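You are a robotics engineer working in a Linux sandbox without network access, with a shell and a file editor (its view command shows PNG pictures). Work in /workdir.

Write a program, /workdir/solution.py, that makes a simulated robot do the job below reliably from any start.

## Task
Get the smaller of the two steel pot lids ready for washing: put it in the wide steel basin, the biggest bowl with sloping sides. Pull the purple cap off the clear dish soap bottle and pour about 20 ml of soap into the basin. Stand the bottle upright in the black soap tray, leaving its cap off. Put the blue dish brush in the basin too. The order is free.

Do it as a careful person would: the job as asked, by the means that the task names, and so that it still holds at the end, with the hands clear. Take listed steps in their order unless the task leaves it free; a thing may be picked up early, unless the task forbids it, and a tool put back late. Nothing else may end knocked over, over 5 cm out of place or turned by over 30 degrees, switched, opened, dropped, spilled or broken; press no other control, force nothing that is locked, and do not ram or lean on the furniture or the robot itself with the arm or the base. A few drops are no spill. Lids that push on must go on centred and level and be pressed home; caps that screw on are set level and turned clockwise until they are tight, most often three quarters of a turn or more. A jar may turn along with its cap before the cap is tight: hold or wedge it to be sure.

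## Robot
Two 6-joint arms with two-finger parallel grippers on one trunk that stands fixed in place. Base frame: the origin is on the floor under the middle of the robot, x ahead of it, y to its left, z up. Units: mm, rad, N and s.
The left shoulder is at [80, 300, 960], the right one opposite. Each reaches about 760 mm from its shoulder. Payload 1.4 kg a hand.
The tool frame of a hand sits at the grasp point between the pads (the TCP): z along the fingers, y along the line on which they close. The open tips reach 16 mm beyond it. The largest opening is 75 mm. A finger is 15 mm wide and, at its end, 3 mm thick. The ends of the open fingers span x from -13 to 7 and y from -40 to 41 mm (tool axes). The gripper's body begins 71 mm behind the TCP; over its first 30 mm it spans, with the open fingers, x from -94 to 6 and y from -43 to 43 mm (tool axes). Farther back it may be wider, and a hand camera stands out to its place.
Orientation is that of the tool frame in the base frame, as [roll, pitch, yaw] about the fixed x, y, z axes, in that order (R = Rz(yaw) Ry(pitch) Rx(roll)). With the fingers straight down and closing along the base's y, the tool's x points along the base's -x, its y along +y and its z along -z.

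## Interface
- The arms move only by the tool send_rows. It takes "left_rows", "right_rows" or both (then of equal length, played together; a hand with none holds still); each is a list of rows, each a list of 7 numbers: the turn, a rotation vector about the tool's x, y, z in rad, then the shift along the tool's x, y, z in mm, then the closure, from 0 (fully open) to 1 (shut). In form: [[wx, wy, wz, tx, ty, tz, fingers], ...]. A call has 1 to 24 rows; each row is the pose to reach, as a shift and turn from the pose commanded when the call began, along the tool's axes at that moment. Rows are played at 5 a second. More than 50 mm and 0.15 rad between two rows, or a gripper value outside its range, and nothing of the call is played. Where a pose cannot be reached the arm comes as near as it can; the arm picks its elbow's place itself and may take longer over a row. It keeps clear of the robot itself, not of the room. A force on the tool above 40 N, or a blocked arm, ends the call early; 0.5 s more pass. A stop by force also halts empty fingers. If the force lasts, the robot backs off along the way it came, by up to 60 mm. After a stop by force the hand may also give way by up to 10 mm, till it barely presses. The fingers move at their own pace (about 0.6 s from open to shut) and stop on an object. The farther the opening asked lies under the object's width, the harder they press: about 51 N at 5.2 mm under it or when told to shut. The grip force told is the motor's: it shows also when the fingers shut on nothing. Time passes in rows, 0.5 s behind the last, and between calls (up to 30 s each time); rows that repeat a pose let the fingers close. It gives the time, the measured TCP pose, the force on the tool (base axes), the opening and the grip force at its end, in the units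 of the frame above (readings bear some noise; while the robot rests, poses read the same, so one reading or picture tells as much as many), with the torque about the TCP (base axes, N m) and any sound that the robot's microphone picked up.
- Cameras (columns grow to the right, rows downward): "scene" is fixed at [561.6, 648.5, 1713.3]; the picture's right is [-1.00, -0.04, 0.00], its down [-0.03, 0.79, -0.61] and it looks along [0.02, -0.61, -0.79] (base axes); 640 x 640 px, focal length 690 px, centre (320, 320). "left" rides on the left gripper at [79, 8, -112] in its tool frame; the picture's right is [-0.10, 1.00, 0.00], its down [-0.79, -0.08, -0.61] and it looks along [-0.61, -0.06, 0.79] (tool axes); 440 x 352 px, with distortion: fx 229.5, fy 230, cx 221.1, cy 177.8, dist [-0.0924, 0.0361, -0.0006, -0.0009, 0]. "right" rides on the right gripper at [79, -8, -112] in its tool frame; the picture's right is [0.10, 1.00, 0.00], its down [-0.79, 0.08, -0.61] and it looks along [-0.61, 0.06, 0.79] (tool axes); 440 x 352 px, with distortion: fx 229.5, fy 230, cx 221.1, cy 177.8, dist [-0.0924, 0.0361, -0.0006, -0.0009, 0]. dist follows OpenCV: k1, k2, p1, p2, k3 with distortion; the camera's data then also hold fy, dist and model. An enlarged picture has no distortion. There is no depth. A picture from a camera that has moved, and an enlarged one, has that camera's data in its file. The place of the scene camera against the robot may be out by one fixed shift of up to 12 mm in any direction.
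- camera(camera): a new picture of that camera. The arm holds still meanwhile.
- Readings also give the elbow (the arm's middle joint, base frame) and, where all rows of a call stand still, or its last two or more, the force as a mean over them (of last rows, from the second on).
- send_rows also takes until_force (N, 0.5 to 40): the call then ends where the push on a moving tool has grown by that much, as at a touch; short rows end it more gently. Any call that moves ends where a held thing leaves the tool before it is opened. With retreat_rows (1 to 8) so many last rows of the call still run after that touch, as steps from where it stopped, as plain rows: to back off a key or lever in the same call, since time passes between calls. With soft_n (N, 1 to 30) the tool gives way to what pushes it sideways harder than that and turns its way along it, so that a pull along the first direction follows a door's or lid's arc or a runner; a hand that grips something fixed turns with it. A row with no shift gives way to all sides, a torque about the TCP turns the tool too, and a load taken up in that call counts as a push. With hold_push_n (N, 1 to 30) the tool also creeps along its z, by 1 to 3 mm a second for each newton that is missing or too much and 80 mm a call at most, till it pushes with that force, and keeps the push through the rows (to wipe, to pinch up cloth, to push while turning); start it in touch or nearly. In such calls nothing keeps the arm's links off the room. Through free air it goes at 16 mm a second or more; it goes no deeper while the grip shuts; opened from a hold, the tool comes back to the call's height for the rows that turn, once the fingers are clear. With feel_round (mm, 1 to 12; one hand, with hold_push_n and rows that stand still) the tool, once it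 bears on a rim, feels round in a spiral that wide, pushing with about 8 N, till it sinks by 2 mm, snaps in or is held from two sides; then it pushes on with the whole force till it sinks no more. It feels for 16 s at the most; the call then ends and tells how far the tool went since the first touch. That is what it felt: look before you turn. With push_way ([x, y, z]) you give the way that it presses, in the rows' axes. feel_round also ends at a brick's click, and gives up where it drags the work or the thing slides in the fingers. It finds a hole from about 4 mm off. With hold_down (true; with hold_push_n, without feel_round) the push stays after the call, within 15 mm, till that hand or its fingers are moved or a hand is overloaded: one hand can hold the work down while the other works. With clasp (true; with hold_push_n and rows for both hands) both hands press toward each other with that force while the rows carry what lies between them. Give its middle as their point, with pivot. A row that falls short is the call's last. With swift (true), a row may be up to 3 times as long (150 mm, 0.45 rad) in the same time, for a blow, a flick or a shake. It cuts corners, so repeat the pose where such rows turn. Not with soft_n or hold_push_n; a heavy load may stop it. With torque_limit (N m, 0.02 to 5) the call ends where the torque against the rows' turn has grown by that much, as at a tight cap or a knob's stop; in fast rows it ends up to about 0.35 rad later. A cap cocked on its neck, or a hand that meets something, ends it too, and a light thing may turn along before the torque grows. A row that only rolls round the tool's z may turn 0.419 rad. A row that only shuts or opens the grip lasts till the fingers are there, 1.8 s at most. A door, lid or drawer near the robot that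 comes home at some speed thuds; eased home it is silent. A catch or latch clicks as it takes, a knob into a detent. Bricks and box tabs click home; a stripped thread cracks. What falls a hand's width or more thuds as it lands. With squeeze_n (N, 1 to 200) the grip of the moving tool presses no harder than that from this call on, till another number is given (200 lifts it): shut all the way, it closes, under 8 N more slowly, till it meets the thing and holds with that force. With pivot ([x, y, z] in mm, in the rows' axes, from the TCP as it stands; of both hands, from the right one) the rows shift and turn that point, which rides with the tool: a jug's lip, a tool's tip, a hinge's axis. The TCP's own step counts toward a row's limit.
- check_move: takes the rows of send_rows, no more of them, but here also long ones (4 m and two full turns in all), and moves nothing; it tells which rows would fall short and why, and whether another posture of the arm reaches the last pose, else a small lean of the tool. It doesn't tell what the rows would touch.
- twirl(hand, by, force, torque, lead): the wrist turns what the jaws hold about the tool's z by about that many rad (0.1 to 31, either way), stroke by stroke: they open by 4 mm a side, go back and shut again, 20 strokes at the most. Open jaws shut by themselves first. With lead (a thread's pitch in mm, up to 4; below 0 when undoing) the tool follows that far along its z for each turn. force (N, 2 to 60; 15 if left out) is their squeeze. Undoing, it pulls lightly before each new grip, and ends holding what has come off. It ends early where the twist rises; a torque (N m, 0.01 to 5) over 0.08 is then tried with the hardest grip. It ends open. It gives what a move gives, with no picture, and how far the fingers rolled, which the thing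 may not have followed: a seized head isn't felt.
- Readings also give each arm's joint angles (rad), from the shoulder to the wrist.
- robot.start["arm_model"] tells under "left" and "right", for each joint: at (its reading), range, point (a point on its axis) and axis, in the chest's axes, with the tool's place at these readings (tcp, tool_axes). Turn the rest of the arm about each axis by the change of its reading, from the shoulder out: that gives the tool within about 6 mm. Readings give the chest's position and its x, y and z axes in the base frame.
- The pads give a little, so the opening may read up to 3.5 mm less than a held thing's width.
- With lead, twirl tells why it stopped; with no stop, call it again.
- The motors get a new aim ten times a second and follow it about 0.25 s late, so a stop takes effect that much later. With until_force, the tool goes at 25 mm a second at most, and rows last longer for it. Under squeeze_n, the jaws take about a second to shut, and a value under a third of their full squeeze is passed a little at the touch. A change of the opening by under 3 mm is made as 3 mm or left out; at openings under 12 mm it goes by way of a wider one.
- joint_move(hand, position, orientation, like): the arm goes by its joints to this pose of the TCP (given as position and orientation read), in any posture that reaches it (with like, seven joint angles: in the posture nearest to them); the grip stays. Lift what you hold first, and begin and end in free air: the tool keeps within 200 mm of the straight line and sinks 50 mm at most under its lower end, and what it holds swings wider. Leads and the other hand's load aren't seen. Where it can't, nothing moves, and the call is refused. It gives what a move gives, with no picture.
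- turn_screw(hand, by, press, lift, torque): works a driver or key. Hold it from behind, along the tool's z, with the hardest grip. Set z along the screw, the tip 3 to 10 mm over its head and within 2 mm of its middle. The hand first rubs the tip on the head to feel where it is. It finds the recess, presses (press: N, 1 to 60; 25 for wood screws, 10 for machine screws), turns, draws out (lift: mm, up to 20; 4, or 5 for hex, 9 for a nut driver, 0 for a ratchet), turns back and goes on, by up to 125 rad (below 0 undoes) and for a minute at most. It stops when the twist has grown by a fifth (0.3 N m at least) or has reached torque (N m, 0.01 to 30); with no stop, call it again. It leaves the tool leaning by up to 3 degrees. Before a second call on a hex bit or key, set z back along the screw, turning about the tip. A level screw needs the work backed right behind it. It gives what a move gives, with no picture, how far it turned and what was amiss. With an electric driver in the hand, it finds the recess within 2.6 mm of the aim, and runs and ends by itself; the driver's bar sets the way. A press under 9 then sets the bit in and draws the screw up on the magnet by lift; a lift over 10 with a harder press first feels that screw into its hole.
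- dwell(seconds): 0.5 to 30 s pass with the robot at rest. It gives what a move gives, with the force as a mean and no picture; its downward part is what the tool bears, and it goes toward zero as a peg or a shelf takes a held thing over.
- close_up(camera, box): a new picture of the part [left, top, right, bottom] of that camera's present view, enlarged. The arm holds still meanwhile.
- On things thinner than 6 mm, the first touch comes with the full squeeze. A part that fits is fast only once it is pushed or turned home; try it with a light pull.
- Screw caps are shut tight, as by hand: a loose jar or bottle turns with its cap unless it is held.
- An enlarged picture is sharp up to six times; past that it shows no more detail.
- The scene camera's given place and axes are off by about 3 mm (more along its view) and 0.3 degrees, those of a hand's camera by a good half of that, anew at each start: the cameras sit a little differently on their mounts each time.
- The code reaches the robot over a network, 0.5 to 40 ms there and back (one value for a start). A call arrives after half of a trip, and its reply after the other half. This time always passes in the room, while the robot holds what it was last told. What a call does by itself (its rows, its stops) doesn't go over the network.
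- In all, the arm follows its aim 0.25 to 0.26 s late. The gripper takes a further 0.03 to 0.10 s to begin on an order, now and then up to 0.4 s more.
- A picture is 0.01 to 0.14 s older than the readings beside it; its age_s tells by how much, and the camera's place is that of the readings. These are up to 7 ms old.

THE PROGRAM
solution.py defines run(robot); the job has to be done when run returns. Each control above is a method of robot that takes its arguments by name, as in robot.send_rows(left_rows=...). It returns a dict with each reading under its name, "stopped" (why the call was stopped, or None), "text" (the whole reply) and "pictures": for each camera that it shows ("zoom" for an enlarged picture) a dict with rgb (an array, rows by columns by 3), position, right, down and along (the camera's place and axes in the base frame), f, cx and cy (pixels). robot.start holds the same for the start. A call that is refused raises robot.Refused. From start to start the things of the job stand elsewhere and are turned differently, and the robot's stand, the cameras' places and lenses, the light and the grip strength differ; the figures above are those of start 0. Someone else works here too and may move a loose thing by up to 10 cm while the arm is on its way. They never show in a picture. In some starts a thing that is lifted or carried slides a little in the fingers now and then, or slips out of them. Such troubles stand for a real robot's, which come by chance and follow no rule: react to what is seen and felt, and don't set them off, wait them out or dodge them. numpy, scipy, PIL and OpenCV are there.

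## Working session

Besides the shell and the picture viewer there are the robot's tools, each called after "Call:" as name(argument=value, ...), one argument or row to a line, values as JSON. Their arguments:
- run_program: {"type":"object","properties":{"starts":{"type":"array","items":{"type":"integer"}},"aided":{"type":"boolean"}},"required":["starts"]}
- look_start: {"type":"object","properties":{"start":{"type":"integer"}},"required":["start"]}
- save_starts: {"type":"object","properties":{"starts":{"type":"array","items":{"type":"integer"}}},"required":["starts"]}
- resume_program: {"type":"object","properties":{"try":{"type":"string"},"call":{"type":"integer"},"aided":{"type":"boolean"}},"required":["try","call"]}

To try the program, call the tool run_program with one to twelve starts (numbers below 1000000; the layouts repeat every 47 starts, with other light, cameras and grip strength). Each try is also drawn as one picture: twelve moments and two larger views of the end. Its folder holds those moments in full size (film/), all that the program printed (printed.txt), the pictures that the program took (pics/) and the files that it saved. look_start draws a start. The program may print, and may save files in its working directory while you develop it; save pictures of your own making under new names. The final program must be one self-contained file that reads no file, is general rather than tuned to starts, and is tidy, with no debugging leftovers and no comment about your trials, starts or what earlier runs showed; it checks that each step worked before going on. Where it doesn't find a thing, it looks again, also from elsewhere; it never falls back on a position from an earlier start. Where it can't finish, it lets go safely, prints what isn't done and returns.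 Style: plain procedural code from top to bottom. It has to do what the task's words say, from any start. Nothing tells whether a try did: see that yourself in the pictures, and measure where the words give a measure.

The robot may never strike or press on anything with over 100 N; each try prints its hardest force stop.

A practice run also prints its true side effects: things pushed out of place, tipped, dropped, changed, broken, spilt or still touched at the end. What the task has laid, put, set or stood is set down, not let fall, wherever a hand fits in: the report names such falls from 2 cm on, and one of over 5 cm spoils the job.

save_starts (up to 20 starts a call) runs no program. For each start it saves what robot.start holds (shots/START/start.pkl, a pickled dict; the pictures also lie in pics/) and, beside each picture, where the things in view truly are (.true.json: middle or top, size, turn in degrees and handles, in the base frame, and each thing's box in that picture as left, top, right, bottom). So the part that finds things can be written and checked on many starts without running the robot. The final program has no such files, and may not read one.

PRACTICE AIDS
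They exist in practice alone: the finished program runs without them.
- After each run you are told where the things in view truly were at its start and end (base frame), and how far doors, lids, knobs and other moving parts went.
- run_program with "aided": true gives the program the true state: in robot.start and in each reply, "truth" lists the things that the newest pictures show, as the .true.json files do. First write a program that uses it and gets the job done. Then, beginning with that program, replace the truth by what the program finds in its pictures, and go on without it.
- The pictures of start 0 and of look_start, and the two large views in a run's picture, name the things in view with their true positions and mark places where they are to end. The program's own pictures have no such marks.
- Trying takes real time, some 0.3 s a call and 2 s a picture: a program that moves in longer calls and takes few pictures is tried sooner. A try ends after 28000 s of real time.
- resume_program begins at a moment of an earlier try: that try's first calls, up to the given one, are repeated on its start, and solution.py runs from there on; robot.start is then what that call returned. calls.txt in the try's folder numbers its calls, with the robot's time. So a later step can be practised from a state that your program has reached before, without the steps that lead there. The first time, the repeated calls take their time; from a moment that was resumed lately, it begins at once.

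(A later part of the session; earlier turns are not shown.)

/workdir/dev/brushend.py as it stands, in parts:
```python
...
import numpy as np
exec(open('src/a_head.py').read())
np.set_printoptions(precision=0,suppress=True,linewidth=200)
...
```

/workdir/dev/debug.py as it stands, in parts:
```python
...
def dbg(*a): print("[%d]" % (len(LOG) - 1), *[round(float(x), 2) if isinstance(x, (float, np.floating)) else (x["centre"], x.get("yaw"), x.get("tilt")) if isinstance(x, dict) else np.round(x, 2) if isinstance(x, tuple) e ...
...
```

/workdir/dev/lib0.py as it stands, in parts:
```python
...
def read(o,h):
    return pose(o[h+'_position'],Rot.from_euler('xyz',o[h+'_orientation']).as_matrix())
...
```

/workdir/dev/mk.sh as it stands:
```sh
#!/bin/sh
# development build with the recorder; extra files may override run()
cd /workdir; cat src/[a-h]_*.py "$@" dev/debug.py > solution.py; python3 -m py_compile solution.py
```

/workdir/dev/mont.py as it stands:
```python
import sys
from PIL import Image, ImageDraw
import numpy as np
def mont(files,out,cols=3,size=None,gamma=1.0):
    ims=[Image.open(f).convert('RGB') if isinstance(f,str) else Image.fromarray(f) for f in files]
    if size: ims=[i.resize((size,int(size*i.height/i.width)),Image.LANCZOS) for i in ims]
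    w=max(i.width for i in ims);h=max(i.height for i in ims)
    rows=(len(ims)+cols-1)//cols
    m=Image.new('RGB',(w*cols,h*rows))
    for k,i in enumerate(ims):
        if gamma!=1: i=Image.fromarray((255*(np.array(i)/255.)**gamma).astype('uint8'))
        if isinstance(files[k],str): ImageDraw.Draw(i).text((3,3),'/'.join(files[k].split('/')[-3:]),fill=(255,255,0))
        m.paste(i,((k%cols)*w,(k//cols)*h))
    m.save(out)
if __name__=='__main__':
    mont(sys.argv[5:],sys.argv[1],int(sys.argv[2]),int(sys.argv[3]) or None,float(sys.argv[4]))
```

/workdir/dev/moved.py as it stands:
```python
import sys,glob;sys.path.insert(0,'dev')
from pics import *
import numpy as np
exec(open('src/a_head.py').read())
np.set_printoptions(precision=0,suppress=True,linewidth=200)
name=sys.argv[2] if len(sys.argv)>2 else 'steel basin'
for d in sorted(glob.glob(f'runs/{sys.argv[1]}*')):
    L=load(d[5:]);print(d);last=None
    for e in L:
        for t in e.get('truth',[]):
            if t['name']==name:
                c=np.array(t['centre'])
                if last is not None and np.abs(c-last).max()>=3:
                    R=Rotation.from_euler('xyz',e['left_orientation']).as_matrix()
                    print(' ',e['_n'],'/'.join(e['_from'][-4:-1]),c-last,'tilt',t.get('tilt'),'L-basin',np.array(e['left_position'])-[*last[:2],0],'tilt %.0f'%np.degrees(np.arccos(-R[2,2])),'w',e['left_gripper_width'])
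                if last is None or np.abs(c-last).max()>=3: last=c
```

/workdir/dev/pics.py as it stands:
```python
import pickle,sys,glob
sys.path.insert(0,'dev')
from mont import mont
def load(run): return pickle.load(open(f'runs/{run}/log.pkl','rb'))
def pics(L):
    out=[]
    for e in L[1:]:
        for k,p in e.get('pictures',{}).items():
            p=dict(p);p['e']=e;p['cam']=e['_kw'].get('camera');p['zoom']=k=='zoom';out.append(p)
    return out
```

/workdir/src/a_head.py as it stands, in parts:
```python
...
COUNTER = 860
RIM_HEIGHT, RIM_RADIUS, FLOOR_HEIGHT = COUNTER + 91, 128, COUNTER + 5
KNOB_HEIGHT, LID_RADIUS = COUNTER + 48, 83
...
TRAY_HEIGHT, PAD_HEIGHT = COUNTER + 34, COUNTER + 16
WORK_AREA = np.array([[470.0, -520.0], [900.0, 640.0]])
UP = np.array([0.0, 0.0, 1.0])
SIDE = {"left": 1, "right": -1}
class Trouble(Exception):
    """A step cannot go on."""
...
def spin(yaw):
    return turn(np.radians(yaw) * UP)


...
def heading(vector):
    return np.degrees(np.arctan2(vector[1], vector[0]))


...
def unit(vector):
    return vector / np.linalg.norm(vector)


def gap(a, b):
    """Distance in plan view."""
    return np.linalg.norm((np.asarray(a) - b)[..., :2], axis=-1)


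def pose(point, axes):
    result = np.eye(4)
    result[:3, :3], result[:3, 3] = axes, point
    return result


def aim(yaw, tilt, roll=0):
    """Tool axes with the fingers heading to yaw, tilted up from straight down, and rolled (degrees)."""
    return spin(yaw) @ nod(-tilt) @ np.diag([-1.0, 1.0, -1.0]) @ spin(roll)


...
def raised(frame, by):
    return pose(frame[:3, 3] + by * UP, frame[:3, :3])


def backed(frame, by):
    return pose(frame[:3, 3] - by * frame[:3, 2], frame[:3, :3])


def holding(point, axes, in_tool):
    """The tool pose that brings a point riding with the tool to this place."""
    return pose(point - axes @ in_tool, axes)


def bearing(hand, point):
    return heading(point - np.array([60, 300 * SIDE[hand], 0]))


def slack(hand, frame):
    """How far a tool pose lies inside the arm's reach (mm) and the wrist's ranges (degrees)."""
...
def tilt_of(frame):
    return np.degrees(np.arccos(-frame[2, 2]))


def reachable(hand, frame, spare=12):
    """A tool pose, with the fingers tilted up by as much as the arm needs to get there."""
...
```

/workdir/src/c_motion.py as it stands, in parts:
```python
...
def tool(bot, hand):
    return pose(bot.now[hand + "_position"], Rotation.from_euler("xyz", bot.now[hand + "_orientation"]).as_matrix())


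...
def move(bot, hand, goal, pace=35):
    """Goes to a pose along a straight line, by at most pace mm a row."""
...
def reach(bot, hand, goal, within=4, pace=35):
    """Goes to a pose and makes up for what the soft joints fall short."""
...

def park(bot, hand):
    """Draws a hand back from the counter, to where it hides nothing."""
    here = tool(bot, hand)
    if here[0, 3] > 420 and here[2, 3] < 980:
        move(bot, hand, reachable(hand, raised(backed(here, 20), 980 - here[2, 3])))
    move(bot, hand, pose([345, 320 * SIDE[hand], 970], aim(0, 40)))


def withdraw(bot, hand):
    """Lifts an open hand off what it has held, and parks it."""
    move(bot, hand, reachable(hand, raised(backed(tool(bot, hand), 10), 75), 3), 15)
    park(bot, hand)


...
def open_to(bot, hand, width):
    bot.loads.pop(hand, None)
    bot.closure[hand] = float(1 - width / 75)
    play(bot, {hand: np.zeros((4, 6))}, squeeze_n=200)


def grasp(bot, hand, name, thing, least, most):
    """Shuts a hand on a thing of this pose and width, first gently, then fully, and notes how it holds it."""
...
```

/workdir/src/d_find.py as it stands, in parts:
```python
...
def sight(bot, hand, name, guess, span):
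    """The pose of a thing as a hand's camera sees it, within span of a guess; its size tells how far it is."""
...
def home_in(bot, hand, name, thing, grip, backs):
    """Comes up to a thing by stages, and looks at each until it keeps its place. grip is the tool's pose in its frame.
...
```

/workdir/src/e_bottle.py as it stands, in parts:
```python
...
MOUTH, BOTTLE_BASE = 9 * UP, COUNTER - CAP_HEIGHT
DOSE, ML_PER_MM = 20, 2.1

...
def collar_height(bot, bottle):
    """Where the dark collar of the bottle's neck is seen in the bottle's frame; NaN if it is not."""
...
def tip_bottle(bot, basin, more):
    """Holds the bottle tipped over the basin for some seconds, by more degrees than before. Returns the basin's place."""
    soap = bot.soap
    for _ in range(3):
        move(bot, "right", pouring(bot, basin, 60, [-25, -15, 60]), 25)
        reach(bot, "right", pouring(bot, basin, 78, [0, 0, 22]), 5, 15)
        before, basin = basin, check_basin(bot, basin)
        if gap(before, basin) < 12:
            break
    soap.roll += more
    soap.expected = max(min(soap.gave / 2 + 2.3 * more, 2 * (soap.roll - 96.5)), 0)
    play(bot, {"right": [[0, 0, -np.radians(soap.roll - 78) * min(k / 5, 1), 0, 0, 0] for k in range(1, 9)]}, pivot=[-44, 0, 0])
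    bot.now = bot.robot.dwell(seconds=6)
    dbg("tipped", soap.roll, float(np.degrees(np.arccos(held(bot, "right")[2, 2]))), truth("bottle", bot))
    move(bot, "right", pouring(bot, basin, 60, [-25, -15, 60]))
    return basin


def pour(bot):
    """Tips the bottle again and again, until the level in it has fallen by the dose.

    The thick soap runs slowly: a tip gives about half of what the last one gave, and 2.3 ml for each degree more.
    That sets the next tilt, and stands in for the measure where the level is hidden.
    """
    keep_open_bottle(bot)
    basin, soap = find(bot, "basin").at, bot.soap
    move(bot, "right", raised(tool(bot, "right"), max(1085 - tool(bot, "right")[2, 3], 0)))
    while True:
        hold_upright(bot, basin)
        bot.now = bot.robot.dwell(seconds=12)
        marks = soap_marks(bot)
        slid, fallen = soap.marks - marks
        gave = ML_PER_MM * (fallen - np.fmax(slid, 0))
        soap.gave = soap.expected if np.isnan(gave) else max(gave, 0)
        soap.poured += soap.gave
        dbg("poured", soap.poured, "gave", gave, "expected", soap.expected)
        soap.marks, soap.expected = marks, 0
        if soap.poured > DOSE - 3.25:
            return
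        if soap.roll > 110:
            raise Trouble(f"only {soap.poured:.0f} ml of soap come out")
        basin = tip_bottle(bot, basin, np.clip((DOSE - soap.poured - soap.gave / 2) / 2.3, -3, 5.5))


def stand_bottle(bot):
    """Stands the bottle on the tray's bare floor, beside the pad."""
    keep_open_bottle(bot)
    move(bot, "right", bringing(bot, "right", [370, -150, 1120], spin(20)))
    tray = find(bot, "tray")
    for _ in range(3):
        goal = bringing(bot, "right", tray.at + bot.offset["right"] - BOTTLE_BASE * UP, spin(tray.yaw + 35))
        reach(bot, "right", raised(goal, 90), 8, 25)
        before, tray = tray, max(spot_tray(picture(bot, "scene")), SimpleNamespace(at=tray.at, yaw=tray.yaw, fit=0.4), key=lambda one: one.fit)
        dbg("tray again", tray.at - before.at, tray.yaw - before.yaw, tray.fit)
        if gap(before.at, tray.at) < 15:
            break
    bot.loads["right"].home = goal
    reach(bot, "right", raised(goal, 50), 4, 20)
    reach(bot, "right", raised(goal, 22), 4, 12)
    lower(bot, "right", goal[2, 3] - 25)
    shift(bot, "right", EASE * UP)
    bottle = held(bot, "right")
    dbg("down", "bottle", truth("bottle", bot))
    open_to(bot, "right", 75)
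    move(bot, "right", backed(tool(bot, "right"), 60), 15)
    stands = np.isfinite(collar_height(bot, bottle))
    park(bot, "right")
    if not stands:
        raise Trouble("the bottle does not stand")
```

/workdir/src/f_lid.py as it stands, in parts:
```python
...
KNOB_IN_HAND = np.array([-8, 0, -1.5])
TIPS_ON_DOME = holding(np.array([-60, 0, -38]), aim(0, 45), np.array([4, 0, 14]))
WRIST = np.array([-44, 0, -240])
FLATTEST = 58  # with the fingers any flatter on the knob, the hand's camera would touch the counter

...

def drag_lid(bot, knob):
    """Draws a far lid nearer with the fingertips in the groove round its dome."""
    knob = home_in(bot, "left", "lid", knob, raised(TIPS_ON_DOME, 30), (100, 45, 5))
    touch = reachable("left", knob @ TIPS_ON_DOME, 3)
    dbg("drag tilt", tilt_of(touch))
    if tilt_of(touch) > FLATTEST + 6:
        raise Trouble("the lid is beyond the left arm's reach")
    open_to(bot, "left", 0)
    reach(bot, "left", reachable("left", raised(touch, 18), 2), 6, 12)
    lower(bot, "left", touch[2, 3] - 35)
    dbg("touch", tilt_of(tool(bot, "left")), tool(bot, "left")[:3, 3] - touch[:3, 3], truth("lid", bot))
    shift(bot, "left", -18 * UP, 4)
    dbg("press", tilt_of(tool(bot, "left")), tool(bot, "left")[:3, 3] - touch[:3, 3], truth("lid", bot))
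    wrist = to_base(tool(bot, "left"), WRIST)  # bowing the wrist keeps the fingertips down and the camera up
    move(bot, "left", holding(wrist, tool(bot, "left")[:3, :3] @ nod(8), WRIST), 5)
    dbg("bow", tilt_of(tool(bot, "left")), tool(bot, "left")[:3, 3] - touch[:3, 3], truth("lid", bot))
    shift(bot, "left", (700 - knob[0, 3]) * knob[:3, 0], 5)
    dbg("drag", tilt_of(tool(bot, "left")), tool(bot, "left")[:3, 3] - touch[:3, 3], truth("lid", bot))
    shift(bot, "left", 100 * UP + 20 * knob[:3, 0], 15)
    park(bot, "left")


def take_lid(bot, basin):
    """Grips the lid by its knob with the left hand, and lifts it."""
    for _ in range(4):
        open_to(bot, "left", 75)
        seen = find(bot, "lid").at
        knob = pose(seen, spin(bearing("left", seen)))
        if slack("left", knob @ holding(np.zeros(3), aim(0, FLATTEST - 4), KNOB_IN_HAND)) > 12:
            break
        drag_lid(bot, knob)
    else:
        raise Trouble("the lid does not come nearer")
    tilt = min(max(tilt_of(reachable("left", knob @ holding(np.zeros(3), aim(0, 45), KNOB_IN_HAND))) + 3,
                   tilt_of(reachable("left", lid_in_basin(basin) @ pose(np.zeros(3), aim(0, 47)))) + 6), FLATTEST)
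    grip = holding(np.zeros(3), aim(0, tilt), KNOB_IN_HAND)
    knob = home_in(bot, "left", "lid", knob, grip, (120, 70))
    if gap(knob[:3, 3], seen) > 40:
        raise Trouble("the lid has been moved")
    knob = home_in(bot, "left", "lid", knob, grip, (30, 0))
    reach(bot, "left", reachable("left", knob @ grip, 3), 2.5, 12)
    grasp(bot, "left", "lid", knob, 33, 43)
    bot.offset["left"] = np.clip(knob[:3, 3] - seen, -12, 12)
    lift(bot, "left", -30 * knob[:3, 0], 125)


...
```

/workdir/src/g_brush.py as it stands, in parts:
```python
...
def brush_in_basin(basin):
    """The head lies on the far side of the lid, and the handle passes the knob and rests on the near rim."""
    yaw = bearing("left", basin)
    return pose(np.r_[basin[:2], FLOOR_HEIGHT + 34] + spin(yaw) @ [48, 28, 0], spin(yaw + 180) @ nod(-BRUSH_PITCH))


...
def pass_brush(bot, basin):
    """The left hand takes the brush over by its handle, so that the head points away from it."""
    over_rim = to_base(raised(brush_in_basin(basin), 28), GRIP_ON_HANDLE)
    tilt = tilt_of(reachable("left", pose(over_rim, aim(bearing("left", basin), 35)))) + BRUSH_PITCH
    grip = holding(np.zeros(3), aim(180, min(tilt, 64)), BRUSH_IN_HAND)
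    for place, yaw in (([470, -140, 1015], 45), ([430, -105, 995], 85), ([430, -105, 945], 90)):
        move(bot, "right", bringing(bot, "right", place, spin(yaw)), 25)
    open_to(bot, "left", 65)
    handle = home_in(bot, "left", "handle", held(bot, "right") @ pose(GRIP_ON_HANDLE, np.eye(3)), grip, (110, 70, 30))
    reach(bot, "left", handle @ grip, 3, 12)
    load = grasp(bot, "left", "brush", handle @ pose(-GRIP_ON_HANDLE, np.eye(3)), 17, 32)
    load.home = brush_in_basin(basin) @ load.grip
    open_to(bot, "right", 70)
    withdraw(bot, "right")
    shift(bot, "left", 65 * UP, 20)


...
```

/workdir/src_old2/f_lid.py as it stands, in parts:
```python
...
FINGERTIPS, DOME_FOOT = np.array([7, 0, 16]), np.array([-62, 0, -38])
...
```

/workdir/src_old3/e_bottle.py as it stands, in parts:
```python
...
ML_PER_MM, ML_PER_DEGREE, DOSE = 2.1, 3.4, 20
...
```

```bash
cd /workdir && cat > dev/sub.py <<'E'
def sub(f,a,b):
    s=open('src/'+f).read(); assert s.count(a)==1,(f,a,s.count(a)); open('src/'+f,'w').write(s.replace(a,b))
E
python3 - <<'E'
import sys;sys.path.insert(0,'dev')
from sub import sub
sub('c_motion.py','''def park(bot, hand):
    """Draws a hand back from the counter, to where it hides nothing."""
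    here = tool(bot, hand)
    if here[0, 3] > 420 and here[2, 3] < 980:
        move(bot, hand, reachable(hand, raised(backed(here, 20), 980 - here[2, 3])))
    move(bot, hand, pose([345, 320 * SIDE[hand], 970], aim(0, 40)))


def withdraw(bot, hand):
    """Lifts an open hand off what it has held, and parks it."""
    move(bot, hand, reachable(hand, raised(backed(tool(bot, hand), 10), 75), 3), 15)
    park(bot, hand)
''','''def park(bot, hand):
    """Lifts a hand above all that stands on the counter, and draws it back to where it hides nothing."""
    here = tool(bot, hand)
    if here[0, 3] > 375 and here[2, 3] < CLEAR_HEIGHT + 20:
        reach(bot, hand, reachable(hand, raised(backed(here, 25), max(CLEAR_HEIGHT - here[2, 3], 70))), 18, 18)
    move(bot, hand, pose([345, 320 * SIDE[hand], CLEAR_HEIGHT], aim(0, 40)))
''')
sub('c_motion.py','''75))
    withdraw(bot, hand)


def put_back''','''75))
    park(bot, hand)


def put_back''')
sub('c_motion.py','            withdraw(bot, hand)','            park(bot, hand)')
sub('g_brush.py','withdraw(bot, "right")','park(bot, "right")')
sub('g_brush.py','[48, 28, 0]','[43, 28, 0]')
sub('a_head.py','WORK_AREA =','CLEAR_HEIGHT = COUNTER + 170\nWORK_AREA =')
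sub('e_bottle.py','''    stands = np.isfinite(collar_height(bot, bottle))
    park(bot, "right")
    if not stands:
        raise Trouble("the bottle does not stand")
''','''    if gap(sight(bot, "right", "neck", bottle, 35)[:3, 3], bottle[:3, 3]) > 40:
        raise Trouble("the bottle does not stand in its place")
    park(bot, "right")
''')
sub('e_bottle.py','DOSE, ML_PER_MM = 20, 2.1','DOSE, ML_PER_MM, ML_PER_DEGREE = 20, 2.1, 3.2')
sub('e_bottle.py','soap.gave / 2 + 2.3 * more','soap.gave / 2 + ML_PER_DEGREE * more')
sub('e_bottle.py','soap.gave / 2) / 2.3,','soap.gave / 2) / ML_PER_DEGREE,')
sub('e_bottle.py','and 2.3 ml for each degree more','and some more for each added degree')
sub('f_lid.py','''TIPS_ON_DOME = holding(np.array([-60, 0, -38]), aim(0, 45), np.array([4, 0, 14]))
WRIST = np.array([-44, 0, -240])
''','''FINGERTIPS, WRIST = np.array([4, 0, 14]), np.array([-44, 0, -240])
''')
sub('f_lid.py','''def drag_lid(bot, knob):
    """Draws a far lid nearer with the fingertips in the groove round its dome."""
    knob = home_in(bot, "left", "lid", knob, raised(TIPS_ON_DOME, 30), (100, 45, 5))
    touch = reachable("left", knob @ TIPS_ON_DOME, 3)
    dbg("drag tilt", tilt_of(touch))
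    if tilt_of(touch) > FLATTEST + 6:
        raise Trouble("the lid is beyond the left arm's reach")
    open_to(bot, "left", 0)
''','''def facing(knob, basin):
    """The knob's pose, turned to the heading on which the left hand comes to it and keeps off the basin."""
    passing = heading(knob - basin) - np.degrees(np.arcsin(min((RIM_RADIUS + 70) / gap(knob, basin), 1)))
    return pose(knob, spin(min(bearing("left", knob), passing)))


def tips_on_lid(knob):
    """The tool's pose in the knob's frame with the fingertips at the foot of the dome, or as near to it as they reach."""
    for radius in range(60, LID_RADIUS, 2):
        spot = np.array([-radius, 0, -38])
        if slack("left", knob @ holding(spot, aim(0, FLATTEST + 2), FINGERTIPS)) > 2:
            break
    return holding(spot, aim(0, 45), FINGERTIPS)


def drag_lid(bot, knob):
    """Draws a far lid nearer with the fingertips in the groove round its dome."""
    for back in (50, 15):
        knob = home_in(bot, "left", "lid", knob, raised(tips_on_lid(knob), 30), (back,))
    touch = reachable("left", knob @ tips_on_lid(knob), 2)
    dbg("drag tilt", tilt_of(touch), tips_on_lid(knob)[:3, 3], heading(knob[:3, 0]))
    if tilt_of(touch) > FLATTEST + 6:
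        raise Trouble("the lid is beyond the left arm's reach")
    open_to(bot, "left", 0)
''')
sub('f_lid.py','''        knob = pose(seen, spin(bearing("left", seen)))
        if slack''','''        knob = facing(home_in(bot, "left", "lid", facing(seen, basin), pose(np.zeros(3), aim(0, 45)), (160,))[:3, 3], basin)
        if slack''')
sub('f_lid.py','''    knob = home_in(bot, "left", "lid", knob, grip, (120, 70))
    if gap(knob[:3, 3], seen) > 40:
        raise Trouble("the lid has been moved")
''','''    before, knob = knob, home_in(bot, "left", "lid", knob, grip, (110, 70))
    if gap(knob[:3, 3], before[:3, 3]) > 35:
        raise Trouble("the lid has been moved")
''')
sub('f_lid.py','''    grasp(bot, "left", "lid", knob, 33, 43)
    bot.offset["left"] = np.clip(knob[:3, 3] - seen, -12, 12)
''','''    load, apart = grasp(bot, "left", "lid", knob, 33, 43), (knob[:3, 3] - basin) * [1, 1, 0]
    bot.offset["left"] = np.clip(knob[:3, 3] - seen, -12, 12) * (gap(knob[:3, 3], seen) < 30)
    load.home[:3, 3] += max(RIM_RADIUS + LID_RADIUS + 20 - np.linalg.norm(apart), 0) * unit(apart)  # out from under the rim
''')
E
dev/mk.sh; grep -n "withdraw" src/*.py
```

```text
(no output)
```

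Call:
run_program(
  starts=[23,25,21,26,27,28,29,31],
  aided=true,
)

```text
start 23: the program ran to its end; ended at 430 s after 289 calls; force stops 0; side effects: none; picture: runs/045_start23/film.png
truly, at the start (base frame, mm): small steel lid middle [773.0, 299.0, 887.0], turned -168.0 degrees; steel basin middle [690.0, 60.0, 905.0], turned -180.0 degrees; dish soap bottle middle [650.0, -120.0, 942.0], turned -180.0 degrees; black soap tray top [670.0, -320.0, 863.0], turned 180.0 degrees; dish brush middle [670.0, -180.0, 880.0], turned -180.0 degrees; soap tray middle [675.0, -319.0, 877.0], turned 180.0 degrees; scouring pad middle [696.0, -329.0, 870.0]; bottle cap middle [650.0, -120.0, 1015.0], turned -180.0 degrees; kitchen scale tare button middle [614.0, 625.0, 879.0], slid to -0.0 (shut 0.0, open 2.0)
truly, at the end (base frame, mm): small steel lid middle [696.0, 73.0, 895.0], turned 169.0 degrees; steel basin middle [700.0, 75.0, 905.0], turned -180.0 degrees; dish soap bottle middle [626.0, -353.0, 945.0], turned -145.0 degrees; black soap tray top [670.0, -320.0, 863.0], turned -180.0 degrees; dish brush middle [677.0, 107.0, 932.0], turned -18.0 degrees; bottle cap middle [643.0, 411.0, 872.0], turned -16.0 degrees; soap tray middle [675.0, -319.0, 877.0], turned -180.0 degrees; scouring pad middle [696.0, -329.0, 870.0]; kitchen scale tare button middle [614.0, 625.0, 879.0], slid to -0.0 (shut 0.0, open 2.0)
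truly, parts that move: kitchen scale tare button slides from 0 (shut) to 2 (open) mm: -0 at the start, -0 to -0 on the way, -0 at the end; top drawer slides from 0 (shut) to 515 (open) mm: -0 at the start, -0 to -0 on the way, -0 at the end; second drawer slides from 0 (shut) to 515 (open) mm: 0 at the start, 0 to 0 on the way, 0 at the end; kettle switch turns from 0 (shut) to 14 (open) degrees: 0 at the start, 0 to 0 on the way, 0 at the end; right low cupboard door turns from 0 (shut) to 108 (open) degrees: 0 at the start, 0 to 0 on the way, 0 at the end

start 25: the program ran to its end; ended at 353 s after 242 calls; force stops 0; side effects: none; picture: runs/045_start25/film.png
truly, at the start (base frame, mm): small steel lid middle [785.0, 341.0, 887.0], turned 4.0 degrees; steel basin middle [690.0, 110.0, 905.0], turned -180.0 degrees; dish soap bottle middle [628.0, -64.0, 942.0], turned -167.0 degrees; black soap tray top [670.0, -270.0, 863.0], turned 180.0 degrees; dish brush middle [670.0, -130.0, 880.0], turned -180.0 degrees; soap tray middle [675.0, -269.0, 877.0], turned 180.0 degrees; scouring pad middle [696.0, -279.0, 870.0]; bottle cap middle [628.0, -64.0, 1015.0], turned -167.0 degrees; kitchen scale tare button middle [614.0, 675.0, 879.0], slid to -0.0 (shut 0.0, open 2.0)
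truly, at the end (base frame, mm): small steel lid middle [687.0, 109.0, 895.0], turned -22.0 degrees; steel basin middle [690.0, 110.0, 905.0], turned -180.0 degrees; dish soap bottle middle [615.0, -283.0, 945.0], turned -151.0 degrees; black soap tray top [670.0, -270.0, 863.0], turned -180.0 degrees; dish brush middle [662.0, 153.0, 934.0], turned -10.0 degrees; bottle cap middle [635.0, 441.0, 872.0], turned -8.0 degrees; soap tray middle [675.0, -269.0, 877.0], turned -180.0 degrees; scouring pad middle [696.0, -279.0, 870.0]
truly, parts that move: kitchen scale tare button slides from 0 (shut) to 2 (open) mm: -0 at the start, -0 to -0 on the way, -0 at the end; top drawer slides from 0 (shut) to 515 (open) mm: -0 at the start, -0 to -0 on the way, -0 at the end; second drawer slides from 0 (shut) to 515 (open) mm: 0 at the start, 0 to 0 on the way, 0 at the end; kettle switch turns from 0 (shut) to 14 (open) degrees: 0 at the start, 0 to 0 on the way, 0 at the end; right low cupboard door turns from 0 (shut) to 108 (open) degrees: 0 at the start, 0 to 0 on the way, 0 at the end

start 21: the program ran to its end; ended at 325 s after 236 calls; force stops 0; side effects: none; picture: runs/045_start21/film.png
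truly, at the start (base frame, mm): small steel lid middle [659.0, 466.0, 887.0], turned 23.0 degrees; steel basin middle [690.0, 160.0, 905.0], turned -180.0 degrees; dish soap bottle middle [600.0, -5.0, 942.0], turned -6.0 degrees; black soap tray top [670.0, -220.0, 863.0], turned 180.0 degrees; dish brush middle [670.0, -80.0, 880.0], turned -180.0 degrees; soap tray middle [675.0, -219.0, 877.0], turned 180.0 degrees; scouring pad middle [696.0, -229.0, 870.0]; bottle cap middle [600.0, -5.0, 1015.0], turned -6.0 degrees
truly, at the end (base frame, mm): small steel lid middle [686.0, 159.0, 895.0], turned -6.0 degrees; steel basin middle [690.0, 160.0, 905.0], turned 180.0 degrees; dish soap bottle middle [625.0, -240.0, 946.0], turned 34.0 degrees; black soap tray top [670.0, -220.0, 863.0], turned -180.0 degrees; dish brush middle [663.0, 197.0, 932.0], turned -14.0 degrees; soap tray middle [675.0, -220.0, 877.0], turned -180.0 degrees; scouring pad middle [699.0, -229.0, 870.0]; bottle cap middle [620.0, 589.0, 872.0], turned -178.0 degrees
truly, parts that move: top drawer slides from 0 (shut) to 515 (open) mm: -0 at the start, -0 to -0 on the way, -0 at the end; kettle switch turns from 0 (shut) to 14 (open) degrees: 0 at the start, 0 to 0 on the way, 0 at the end; right low cupboard door turns from 0 (shut) to 108 (open) degrees: 0 at the start, 0 to 0 on the way, 0 at the end; second drawer slides from 0 (shut) to 515 (open) mm: 0 at the start, 0 to 0 on the way, 0 at the end
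  [26] STOP stopped in row 6 (right hand): the held thing left the tool; the commanded pose is now the measured one
pull_cap: stopped in row 6 (right hand): the held thing left the tool; the commanded pose is now the measured one

start 26: the program ran to its end; ended at 286 s after 201 calls; force stops 0; side effects: none; picture: runs/045_start26/film.png
truly, at the start (base frame, mm): small steel lid middle [672.0, 404.0, 887.0], turned -97.0 degrees; steel basin middle [640.0, 110.0, 905.0], turned -180.0 degrees; dish soap bottle middle [600.0, -70.0, 942.0], turned 180.0 degrees; black soap tray top [620.0, -270.0, 863.0], turned 180.0 degrees; dish brush middle [620.0, -130.0, 880.0], turned -180.0 degrees; soap tray middle [625.0, -269.0, 877.0], turned 180.0 degrees; scouring pad middle [646.0, -279.0, 870.0]; bottle cap middle [600.0, -70.0, 1015.0], turned 180.0 degrees; kitchen scale middle [650.0, 730.0, 869.0], turned -90.0 degrees; steel tumbler middle [810.0, -400.0, 911.0], turned 180.0 degrees; top drawer middle [779.0, -145.0, 724.0], slid to -0.0 (shut 0.0, open 515.0)
truly, at the end (base frame, mm): small steel lid middle [636.0, 112.0, 895.0], turned -125.0 degrees; steel basin middle [640.0, 110.0, 905.0], turned 180.0 degrees; dish soap bottle middle [577.0, -296.0, 945.0], turned -147.0 degrees; black soap tray top [620.0, -270.0, 863.0], turned -180.0 degrees; dish brush middle [612.0, 160.0, 934.0], turned -15.0 degrees; soap tray middle [625.0, -269.0, 877.0], turned -180.0 degrees; bottle cap middle [578.0, 496.0, 872.0], turned -3.0 degrees; scouring pad middle [647.0, -279.0, 870.0]
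truly, parts that move: top drawer slides from 0 (shut) to 515 (open) mm: -0 at the start, -0 to -0 on the way, -0 at the end; second drawer slides from 0 (shut) to 515 (open) mm: 0 at the start, 0 to 0 on the way, 0 at the end; kettle switch turns from 0 (shut) to 14 (open) degrees: 0 at the start, 0 to 0 on the way, 0 at the end; right low cupboard door turns from 0 (shut) to 108 (open) degrees: 0 at the start, 0 to 0 on the way, 0 at the end

start 27: the program ran to its end; ended at 338 s after 207 calls; force stops 0; side effects: none; picture: runs/045_start27/film.png
truly, at the start (base frame, mm): small steel lid middle [712.0, 361.0, 887.0], turned 156.0 degrees; steel basin middle [740.0, 110.0, 905.0], turned -180.0 degrees; dish soap bottle middle [700.0, -70.0, 942.0], turned 180.0 degrees; black soap tray top [720.0, -270.0, 863.0], turned 180.0 degrees; dish brush middle [720.0, -130.0, 880.0], turned -180.0 degrees; soap tray middle [725.0, -269.0, 877.0], turned 180.0 degrees; scouring pad middle [746.0, -279.0, 870.0]; bottle cap middle [700.0, -70.0, 1015.0], turned 180.0 degrees
truly, at the end (base frame, mm): small steel lid middle [737.0, 113.0, 895.0], turned 135.0 degrees; steel basin middle [740.0, 110.0, 905.0], turned 180.0 degrees; dish soap bottle middle [670.0, -275.0, 945.0], turned -153.0 degrees; black soap tray top [720.0, -270.0, 863.0], turned -180.0 degrees; dish brush middle [712.0, 156.0, 934.0], turned -13.0 degrees; bottle cap middle [681.0, 478.0, 872.0], turned -11.0 degrees; soap tray middle [725.0, -270.0, 877.0], turned -180.0 degrees; scouring pad middle [746.0, -279.0, 870.0]
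truly, parts that move: top drawer slides from 0 (shut) to 515 (open) mm: -0 at the start, -0 to -0 on the way, -0 at the end; second drawer slides from 0 (shut) to 515 (open) mm: 0 at the start, 0 to 0 on the way, 0 at the end; right low cupboard door turns from 0 (shut) to 108 (open) degrees: 0 at the start, 0 to 0 on the way, 0 at the end

start 28: the program ran to its end; ended at 359 s after 226 calls; force stops 0; side effects: none; picture: runs/045_start28/film.png
truly, at the start (base frame, mm): small steel lid middle [699.0, 423.0, 887.0], turned 89.0 degrees; steel basin middle [690.0, 110.0, 905.0], turned -180.0 degrees; dish soap bottle middle [657.0, -60.0, 942.0], turned 15.0 degrees; black soap tray top [670.0, -270.0, 863.0], turned 180.0 degrees; dish brush middle [670.0, -130.0, 880.0], turned -180.0 degrees; soap tray middle [675.0, -269.0, 877.0], turned 180.0 degrees; scouring pad middle [696.0, -279.0, 870.0]; kitchen scale tare button middle [614.0, 675.0, 879.0], slid to -0.0 (shut 0.0, open 2.0); bottle cap middle [657.0, -60.0, 1015.0], turned 15.0 degrees; kitchen scale middle [700.0, 730.0, 869.0], turned -90.0 degrees
truly, at the end (base frame, mm): small steel lid middle [686.0, 111.0, 895.0], turned 61.0 degrees; steel basin middle [690.0, 110.0, 905.0], turned 180.0 degrees; dish soap bottle middle [615.0, -281.0, 945.0], turned 38.0 degrees; black soap tray top [669.0, -274.0, 863.0], turned -179.0 degrees; dish brush middle [667.0, 148.0, 933.0], turned -17.0 degrees; bottle cap middle [636.0, 299.0, 872.0], turned 164.0 degrees; soap tray middle [674.0, -273.0, 877.0], turned -179.0 degrees; scouring pad middle [695.0, -282.0, 870.0]
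truly, parts that move: kitchen scale tare button slides from 0 (shut) to 2 (open) mm: -0 at the start, -0 to -0 on the way, -0 at the end; top drawer slides from 0 (shut) to 515 (open) mm: -0 at the start, -0 to -0 on the way, -0 at the end; second drawer slides from 0 (shut) to 515 (open) mm: 0 at the start, 0 to 0 on the way, 0 at the end; right low cupboard door turns from 0 (shut) to 108 (open) degrees: 0 at the start, 0 to 0 on the way, 0 at the end; kettle switch turns from 0 (shut) to 14 (open) degrees: 0 at the start, 0 to 0 on the way, 0 at the end

start 29: the program ran to its end; ended at 404 s after 268 calls; force stops 0; side effects: none; picture: runs/045_start29/film.png
truly, at the start (base frame, mm): small steel lid middle [679.0, 367.0, 887.0], turned 80.0 degrees; steel basin middle [640.0, 60.0, 905.0], turned -180.0 degrees; dish soap bottle middle [590.0, -108.0, 942.0], turned 0.0 degrees; black soap tray top [620.0, -320.0, 863.0], turned 180.0 degrees; dish brush middle [620.0, -180.0, 880.0], turned -180.0 degrees; soap tray middle [625.0, -319.0, 877.0], turned 180.0 degrees; kitchen scale tare button middle [564.0, 625.0, 879.0], slid to -0.0 (shut 0.0, open 2.0); scouring pad middle [646.0, -329.0, 870.0]; bottle cap middle [590.0, -108.0, 1015.0], turned 0.0 degrees; kitchen scale middle [650.0, 680.0, 869.0], turned -90.0 degrees; top drawer middle [779.0, -195.0, 724.0], slid to -0.0 (shut 0.0, open 515.0); steel tumbler middle [810.0, -450.0, 911.0], turned 180.0 degrees; small steel bowl middle [840.0, -225.0, 880.0], turned -180.0 degrees
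truly, at the end (base frame, mm): small steel lid middle [637.0, 61.0, 895.0], turned 51.0 degrees; steel basin middle [641.0, 59.0, 905.0], turned -179.0 degrees; dish soap bottle middle [576.0, -331.0, 945.0], turned 26.0 degrees; black soap tray top [622.0, -326.0, 863.0], turned 177.0 degrees; dish brush middle [620.0, 105.0, 933.0], turned -23.0 degrees; bottle cap middle [580.0, 470.0, 872.0], turned 173.0 degrees; soap tray middle [627.0, -326.0, 877.0], turned 177.0 degrees; scouring pad middle [647.0, -334.0, 870.0]; kitchen scale tare button middle [564.0, 625.0, 879.0], slid to -0.0 (shut 0.0, open 2.0)
truly, parts that move: kitchen scale tare button slides from 0 (shut) to 2 (open) mm: -0 at the start, -0 to -0 on the way, -0 at the end; top drawer slides from 0 (shut) to 515 (open) mm: -0 at the start, -0 to -0 on the way, -0 at the end; second drawer slides from 0 (shut) to 515 (open) mm: 0 at the start, 0 to 0 on the way, 0 at the end; right low cupboard door turns from 0 (shut) to 108 (open) degrees: 0 at the start, 0 to 0 on the way, 0 at the end; kettle switch turns from 0 (shut) to 14 (open) degrees: 0 at the start, 0 to 0 on the way, 0 at the end
brush_to_basin: the brush is not where it was

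start 31: the program ran to its end; ended at 309 s after 202 calls; force stops 0; side effects: none; picture: runs/045_start31/film.png
truly, at the start (base frame, mm): small steel lid middle [631.0, 392.0, 887.0], turned 110.0 degrees; steel basin middle [690.0, 110.0, 905.0], turned -180.0 degrees; dish soap bottle middle [696.0, -60.0, 942.0], turned 171.0 degrees; black soap tray top [670.0, -270.0, 863.0], turned 180.0 degrees; dish brush middle [670.0, -130.0, 880.0], turned -180.0 degrees; soap tray middle [675.0, -269.0, 877.0], turned 180.0 degrees; scouring pad middle [696.0, -279.0, 870.0]; kitchen scale tare button middle [614.0, 675.0, 879.0], slid to -0.0 (shut 0.0, open 2.0); bottle cap middle [696.0, -60.0, 1015.0], turned 171.0 degrees; kitchen scale middle [700.0, 730.0, 869.0], turned -90.0 degrees
truly, at the end (base frame, mm): small steel lid middle [688.0, 111.0, 895.0], turned 82.0 degrees; steel basin middle [692.0, 110.0, 905.0], turned 179.0 degrees; dish soap bottle middle [615.0, -294.0, 945.0], turned -148.0 degrees; black soap tray top [670.0, -270.0, 863.0], turned -180.0 degrees; dish brush middle [663.0, 157.0, 934.0], turned -14.0 degrees; soap tray middle [675.0, -270.0, 877.0], turned -180.0 degrees; scouring pad middle [696.0, -279.0, 870.0]; bottle cap middle [634.0, 535.0, 872.0], turned 2.0 degrees
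truly, parts that move: kitchen scale tare button slides from 0 (shut) to 2 (open) mm: -0 at the start, -0 to -0 on the way, -0 at the end; top drawer slides from 0 (shut) to 515 (open) mm: -0 at the start, -0 to -0 on the way, -0 at the end; second drawer slides from 0 (shut) to 515 (open) mm: 0 at the start, 0 to 0 on the way, 0 at the end; right low cupboard door turns from 0 (shut) to 108 (open) degrees: 0 at the start, 0 to 0 on the way, 0 at the end
```

```bash
cd /workdir; cat > dev/sum.sh <<'E'
#!/bin/sh
cd /workdir
for f in runs/$1*/dbg.txt; do echo -n "$(echo $f | sed 's/.*start//;s/.dbg.txt//'): "; grep -h "tipped\|poured" $f | awk '{printf "%s ", ($2=="poured" ? ($3==0?"": $3"("$5")") : "r"$3"/"$NF)}'; grep -h "grasp\|short\|TROUBLE\|OUT OF\|drag tilt" $f | awk '{printf "%s%s%s ", ($2=="grasp"?"":$2":"),substr($3,1,2),$4}'; echo; done
E
chmod +x dev/sum.sh; dev/sum.sh 045; python3 dev/moved.py 045 'steel basin' | cut -c1-110 | grep -v ^runs; python3 dev/moved.py 045 'soap tray' | cut -c1-60| grep -v ^runs;  grep -n "find lid\|survey lid\|drag\|touch\|grasp lid\|sight lid" runs/045_start23/dbg.txt | cut -c1-110;  sed -n '/lid in/,$p' runs/045_start29/dbg.txt | cut -c1-120
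```

```text
21:  r98.5/102) 24.15(24.15) bo40.7 TROUBLE:pustopped bo41.0 bo25.6 li39.2 short:ri3.41 br15.8 br22.3 
23:  r98.5/99) 7.35(7.35) r101.3/101) 15.75(8.4) r101.32/101) 22.05(6.3) bo40.7 short:le5.1 bo25.4 short:ri4.01 drag:ti45.08 li38.9 short:ri3.41 br16.2 br22.8 
25:  r98.5/98) 6.83(6.83) r101.55/101) 18.38(11.55) bo41.1 bo25.6 drag:ti46.08 li39.4 br15.4 br23.2 
26:  r98.5/103) 24.15(24.15) bo41.3 bo25.4 short:le4.63 li40.6 br16.3 br22.1 
27:  r98.5/97) 2.62(2.62) r103.52/101) 13.65(11.03) r103.78/102) 18.9(5.25) bo41.6 bo25.5 li39.5 br16.1 br23.8 
28:  r98.5/95) 1.58(1.58) r104.0/101) 14.7(13.12) r103.61/100) 21.0(6.3) bo41.0 bo25.4 short:le4.39 li39.4 br16.1 br23.0 
29:  r98.5/96) 0.53(0.53) r104.0/101) 12.6(12.08) r104.43/102) 17.33(4.73) bo41.0 bo25.3 short:ri6.33 short:le2.88 li39.5 short:ri3.72 short:ri4.34 short:ri6.05 TROUBLE:brthe br17.0 br21.8 
31:  r98.5/99) 9.97(9.97) r100.07/101) 19.95(9.97) bo40.5 bo25.2 short:ri4.29 li39.1 br16.0 br22.8 
  222 home_in/reach/move [ 7. 11.  0.] tilt 0 L-basin [-348.  260. 1028.] tilt 40 w 64.7
  225 home_in/reach/move [1. 3. 0.] tilt 0 L-basin [-355.  249. 1028.] tilt 40 w 64.7
  178 home_in/reach/move [-1. -3.  0.] tilt 0 L-basin [-332.
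  181 home_in/reach/move [ 1. -4.  0.] tilt 0 L-basin [-281.
  184 home_in/reach/move [ 1. -3.  0.] tilt 0 L-basin [-282.
2:[10] find lid [773.8 293.4 908. ] 0 0.47
46:[135] find lid [773.8 293.4 908. ] 0 0.47
47:[137] sight lid [773.7 299.  855.2] [ -0.1   5.6 -52.8] [ 3. -0.  0.] 0.6
48:[139] sight lid [777.  296.1 895.1] [ 3.4 -2.9 39.9] [0. 0. 0.] 0.64
49:[142] sight lid [789.1 298.7 882. ] [ 12.1   2.6 -13.1] [0. 0. 0.] 0.63
50:[144] sight lid [773.8 298.5 890.1] [-15.4  -0.2   8.1] [ 3. -0. -0.] 0.65
51:[147] sight lid [773.8 295.5 889.9] [ 0.  -3.  -0.2] [0. 0. 0.] 0.65
52:[150] sight lid [776.6 294.3 891.7] [ 2.8 -1.2  1.9] [0. 0. 0.] 0.65
53:[150] drag tilt 45.08 [-67.1   0.  -25.3] -0.1
55:[158] touch 48.96 [11.5 -1.6  9.7] ([785.0, 299.0, 887.0], -167.0, 0)
58:[164] drag 47.63 [-66.4  -1.    4.6] ([716.0, 298.0, 887.0], -168.0, 0)
59:[169] find lid [ 676.5 -351.3  908. ] 0 0.27
60:[171] survey lid [645.3 298.2 908. ] 0 0.4
61:[173] survey lid [669.4 295.3 908. ] 0 0.56
62:[176] sight lid [714.9 296.9 877.3] [ 45.5   1.6 -30.7] [3. 0. 0.] 0.63
63:[178] sight lid [713.7 297.2 882.8] [-1.2  0.3  5.5] [0. 0. 0.] 0.63
64:[180] sight lid [704.8 298.3 888.9] [-8.9  1.   6.1] [3. 0. 0.] 0.63
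65:[182] sight lid [704.3 296.1 889.9] [-0.6 -2.2  1. ] [0. 0. 0.] 0.63
66:[184] sight lid [709.6 294.4 892.2] [ 5.3 -1.7  2.3] [0. 0. 0.] 0.75
67:[186] sight lid [711.6 293.  895.4] [ 2.1 -1.3  3.2] [0. 0. 0.] 0.75
68:[189] grasp lid 38.9
[163] lid in 0.7 ([637.0, 61.0, 895.0], 50.0, 4)
[166] find basin [638.  58. 951.] 0 0.93
[167] find brush [ 516.5 -186.9  885. ] 2.0 0.94
[170] sight brush [ 530.6 -180.7  880.3] [14.1  6.1 -4.7] [0. 0. 0.] 0.68
[172] sight brush [ 533.5 -182.7  881.5] [ 3.  -2.   1.2] [0. 0. 0.] 0.68
[174] sight brush [ 532.1 -182.9  884.4] [-1.4 -0.2  2.9] [0. 0. 0.] 0.64
[178] sight brush [ 571.3 -189.2  877.1] [39.2 -6.3 -7.3] [ 0.  0. 12.] 0.55
[182] short right 3.72
[183] sight brush [ 603.6 -142.1  881. ] [32.3 47.1  3.9] [ 0.  0. -9.] 0.52
[187] short right 4.34
[188] sight brush [ 653.5 -176.6  884. ] [ 49.9 -34.5   3. ] [  0.   0. -12.] 0.54
[192] short right 6.05
[193] sight brush [ 688.3 -142.3  868.3] [ 34.9  34.3 -15.8] [ 0.  0. 12.] 0.2
[194] sight brush [ 702.2 -140.3  864.3] [ 48.7  36.3 -19.8] [ 0.  0. 12.] 0.2
[194] TROUBLE brush_to_basin the brush is not where it was
[199] find basin [640.  58. 951.] 0 0.93
[200] find brush [ 525.7 -188.1  885. ] 14.0 0.84
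[203] sight brush [ 531.1 -177.3  882.9] [ 5.4 10.8 -2.1] [ 0.  0. -3.] 0.68
[205] sight brush [ 537.3 -178.7  881.6] [ 6.2 -1.3 -1.2] [0. 0. 3.] 0.73
[207] sight brush [ 538.7 -181.3  884.3] [ 1.5 -2.7  2.7] [0. 0. 0.] 0.66
[209] sight brush [ 566.5 -159.2  875.5] [27.7 22.1 -8.8] [ 0.  0. -6.] 0.65
[212] sight brush [ 549.3 -175.   884.7] [-17.2 -15.8   9.1] [  0.   0. -12.] 0.63
[215] sight brush [ 565.1 -177.2  876.5] [15.8 -2.2 -8.1] [0. 0. 6.] 0.59
[218] sight brush [ 551.4 -174.   883.2] [-13.6   3.2   6.7] [ 0.  0. -3.] 0.66
[220] grasp brush 17.0
[228] sight handle [425.   21.6 937.8] [ -6.  -13.8  -5.1] [0. 0. 3.] 0.79
[230] sight handle [423.7  12.1 935.1] [-1.3 -9.5 -2.7] [0. 0. 0.] 0.76
[233] sight handle [420.1   7.4 925.7] [-3.6 -4.7 -9.3] [-0. -8. -3.] 0.74
[235] sight handle [422.5   2.2 935.8] [ 2.4 -5.2 10.1] [0. 8. 3.] 0.73
[238] sight handle [424.3   1.5 939.6] [ 1.9 -0.6  3.8] [-0.  4.  0.] 0.76
[242] grasp brush 21.8
[249] check basin [0. 0. 0.] 0.77
[260] lower 33.27 [0.  6.3 8.  5.4 4.6 3.  3.3 3.9 0.6 0.3]
[262] down brush ([620.0, 103.0, 935.0], -22.0, 23)
[266] find brush [695.7  48.5 885. ] -182.0 0.87
```

```bash
cd /workdir && python3 - <<'E'
import sys,glob,re;sys.path.insert(0,'dev')
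from pics import *
import numpy as np
for f in sorted(glob.glob('runs/04[3-5]*/dbg.txt')):
    s=[re.search(r'\] \[(.*?)\] \[(.*?)\] ([\d.]+)',l[8:]) for l in open(f) if 'sight brush' in l]
    print(f[5:16],*['%.0f/%.0f/%s'%(np.linalg.norm(np.array(m[1].split(),float)),float(m[2].split()[2]),m[3][1:]) for m in s][:12])
L=load('045_start29');P={p['e']['_n']:p for p in pics(L)}
L2=load('045_start31');Q=[p for p in pics(L2) if 'take_brush' in p['e']['_from']]
mont([P[n]['rgb'][::-1,::-1] for n in (174,178,209,218)]+[q['rgb'][::-1,::-1] for q in Q[-2:]],'view/a.png',3,320,0.8)
rows=[]
for f in sorted(glob.glob('runs/0[34]*/dbg.txt')):
    t=open(f).read()
    a=re.search(r'collar (\S+) .*\n.*level (\S+) .*\n(?:.*\n)*?.*tipped (\S+) (\S+) .* (\d+)\)\n(?:.*\n)*?.*poured \S+ gave (\S+)',t)
    if a: rows.append((int(a[5]),float(a[3]),float(a[2])-float(a[1]),float(a[6]),f.split('/')[1][9:]))
print(*['%d/%.0f lv%.0f g%.0f s%s|'%r for r in sorted(rows)])
E
```

```text
043_start14 13/6/.82 5/0/.76 5/-3/.73 27/-3/.69 18/-9/.67 14/0/.63 20/9/.62
043_start58 9/0/.79 8/0/.75 7/0/.66 5/6/.7
044_start10 20/3/.72 2/-3/.8 3/3/.8 23/-6/.7 11/-9/.7 8/12/.55 11/-3/.75
044_start15 23/0/.74 5/0/.82 4/0/.77 4/3/.7
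044_start17 14/0/.71 6/0/.72 2/-3/.66 35/-3/.65 23/-9/.63 10/6/.6 4/-6/.62
044_start20 26/-3/.68 49/0/.66 5/0/.78 4/0/.69 5/6/.67 1/3/.62
044_start21 31/-9/.71 4/3/.86 5/0/.92 1/0/.87 2/3/.72
044_start22 19/-3/.83 5/0/.88 1/0/.83 2/6/.71
044_start23 8/3/.75 8/0/.76 3/-3/.67 4/6/.67 66/-3/.53 99/0/.32 135/3/.23 59/0/.37 65/-3/.52 105/0/.37 106/0/.37 64/-3/.52
044_start25 16/0/.77 3/-3/.82 4/0/.84 2/3/.72
045_start21 30/-6/.69 3/3/.84 4/0/.88 1/-3/.84 1/6/.71
045_start23 8/3/.74 82/-3/.47 35/-3/.5 51/12/.65 3/-12/.7 2/3/.69 6/0/.66 1/3/.67
045_start25 26/0/.8 60/0/.74 2/3/.88 2/-3/.85 4/3/.77
045_start26 16/0/.82 3/0/.85 3/0/.76 7/6/.69 1/3/.65
045_start27 18/-3/.9 2/0/.94 5/0/.94 3/3/.71
045_start28 9/-3/.77 5/3/.72 2/-3/.68 27/-3/.67 21/-9/.69 17/-3/.56 19/9/.62
045_start29 16/0/.68 4/0/.68 3/0/.64 40/12/.55 57/-9/.52 61/-12/.54 51/12/.2 64/12/.2 12/-3/.68 6/3/.73 4/0/.66 37/-6/.65
045_start31 16/-3/.75 4/0/.82 3/0/.72 6/3/.67 2/3/.66
92/98 lv-123 g1 s10| 92/98 lv-122 g2 s14| 95/98 lv-120 g1 s59| 95/98 lv-120 g1 s25| 95/98 lv-120 g2 s28| 95/98 lv-120 g1 s52| 95/98 lv-119 g-1 s54| 96/98 lv-122 g1 s29| 96/98 lv-121 g2 s59| 96/98 lv-119 g0 s54| 97/98 lv-124 g4 s17| 97/98 lv-123 g4 s50| 97/98 lv-122 g3 s51| 97/98 lv-121 g3 s27| 97/98 lv-121 g4 s15| 97/98 lv-118 g-1 s18| 98/98 lv-122 g6 s20| 98/98 lv-120 g7 s25| 98/98 lv-118 g4 s22| 99/98 lv-130 g7 s23| 99/98 lv-127 g11 s23| 99/98 lv-123 g10 s31| 99/98 lv-115 g10 s48| 101/98 lv-121 g14 s21| 101/98 lv-114 g14 s19| 102/98 lv-117 g24 s21| 103/98 lv-120 g24 s26| 103/98 lv-119 g28 s16|
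```

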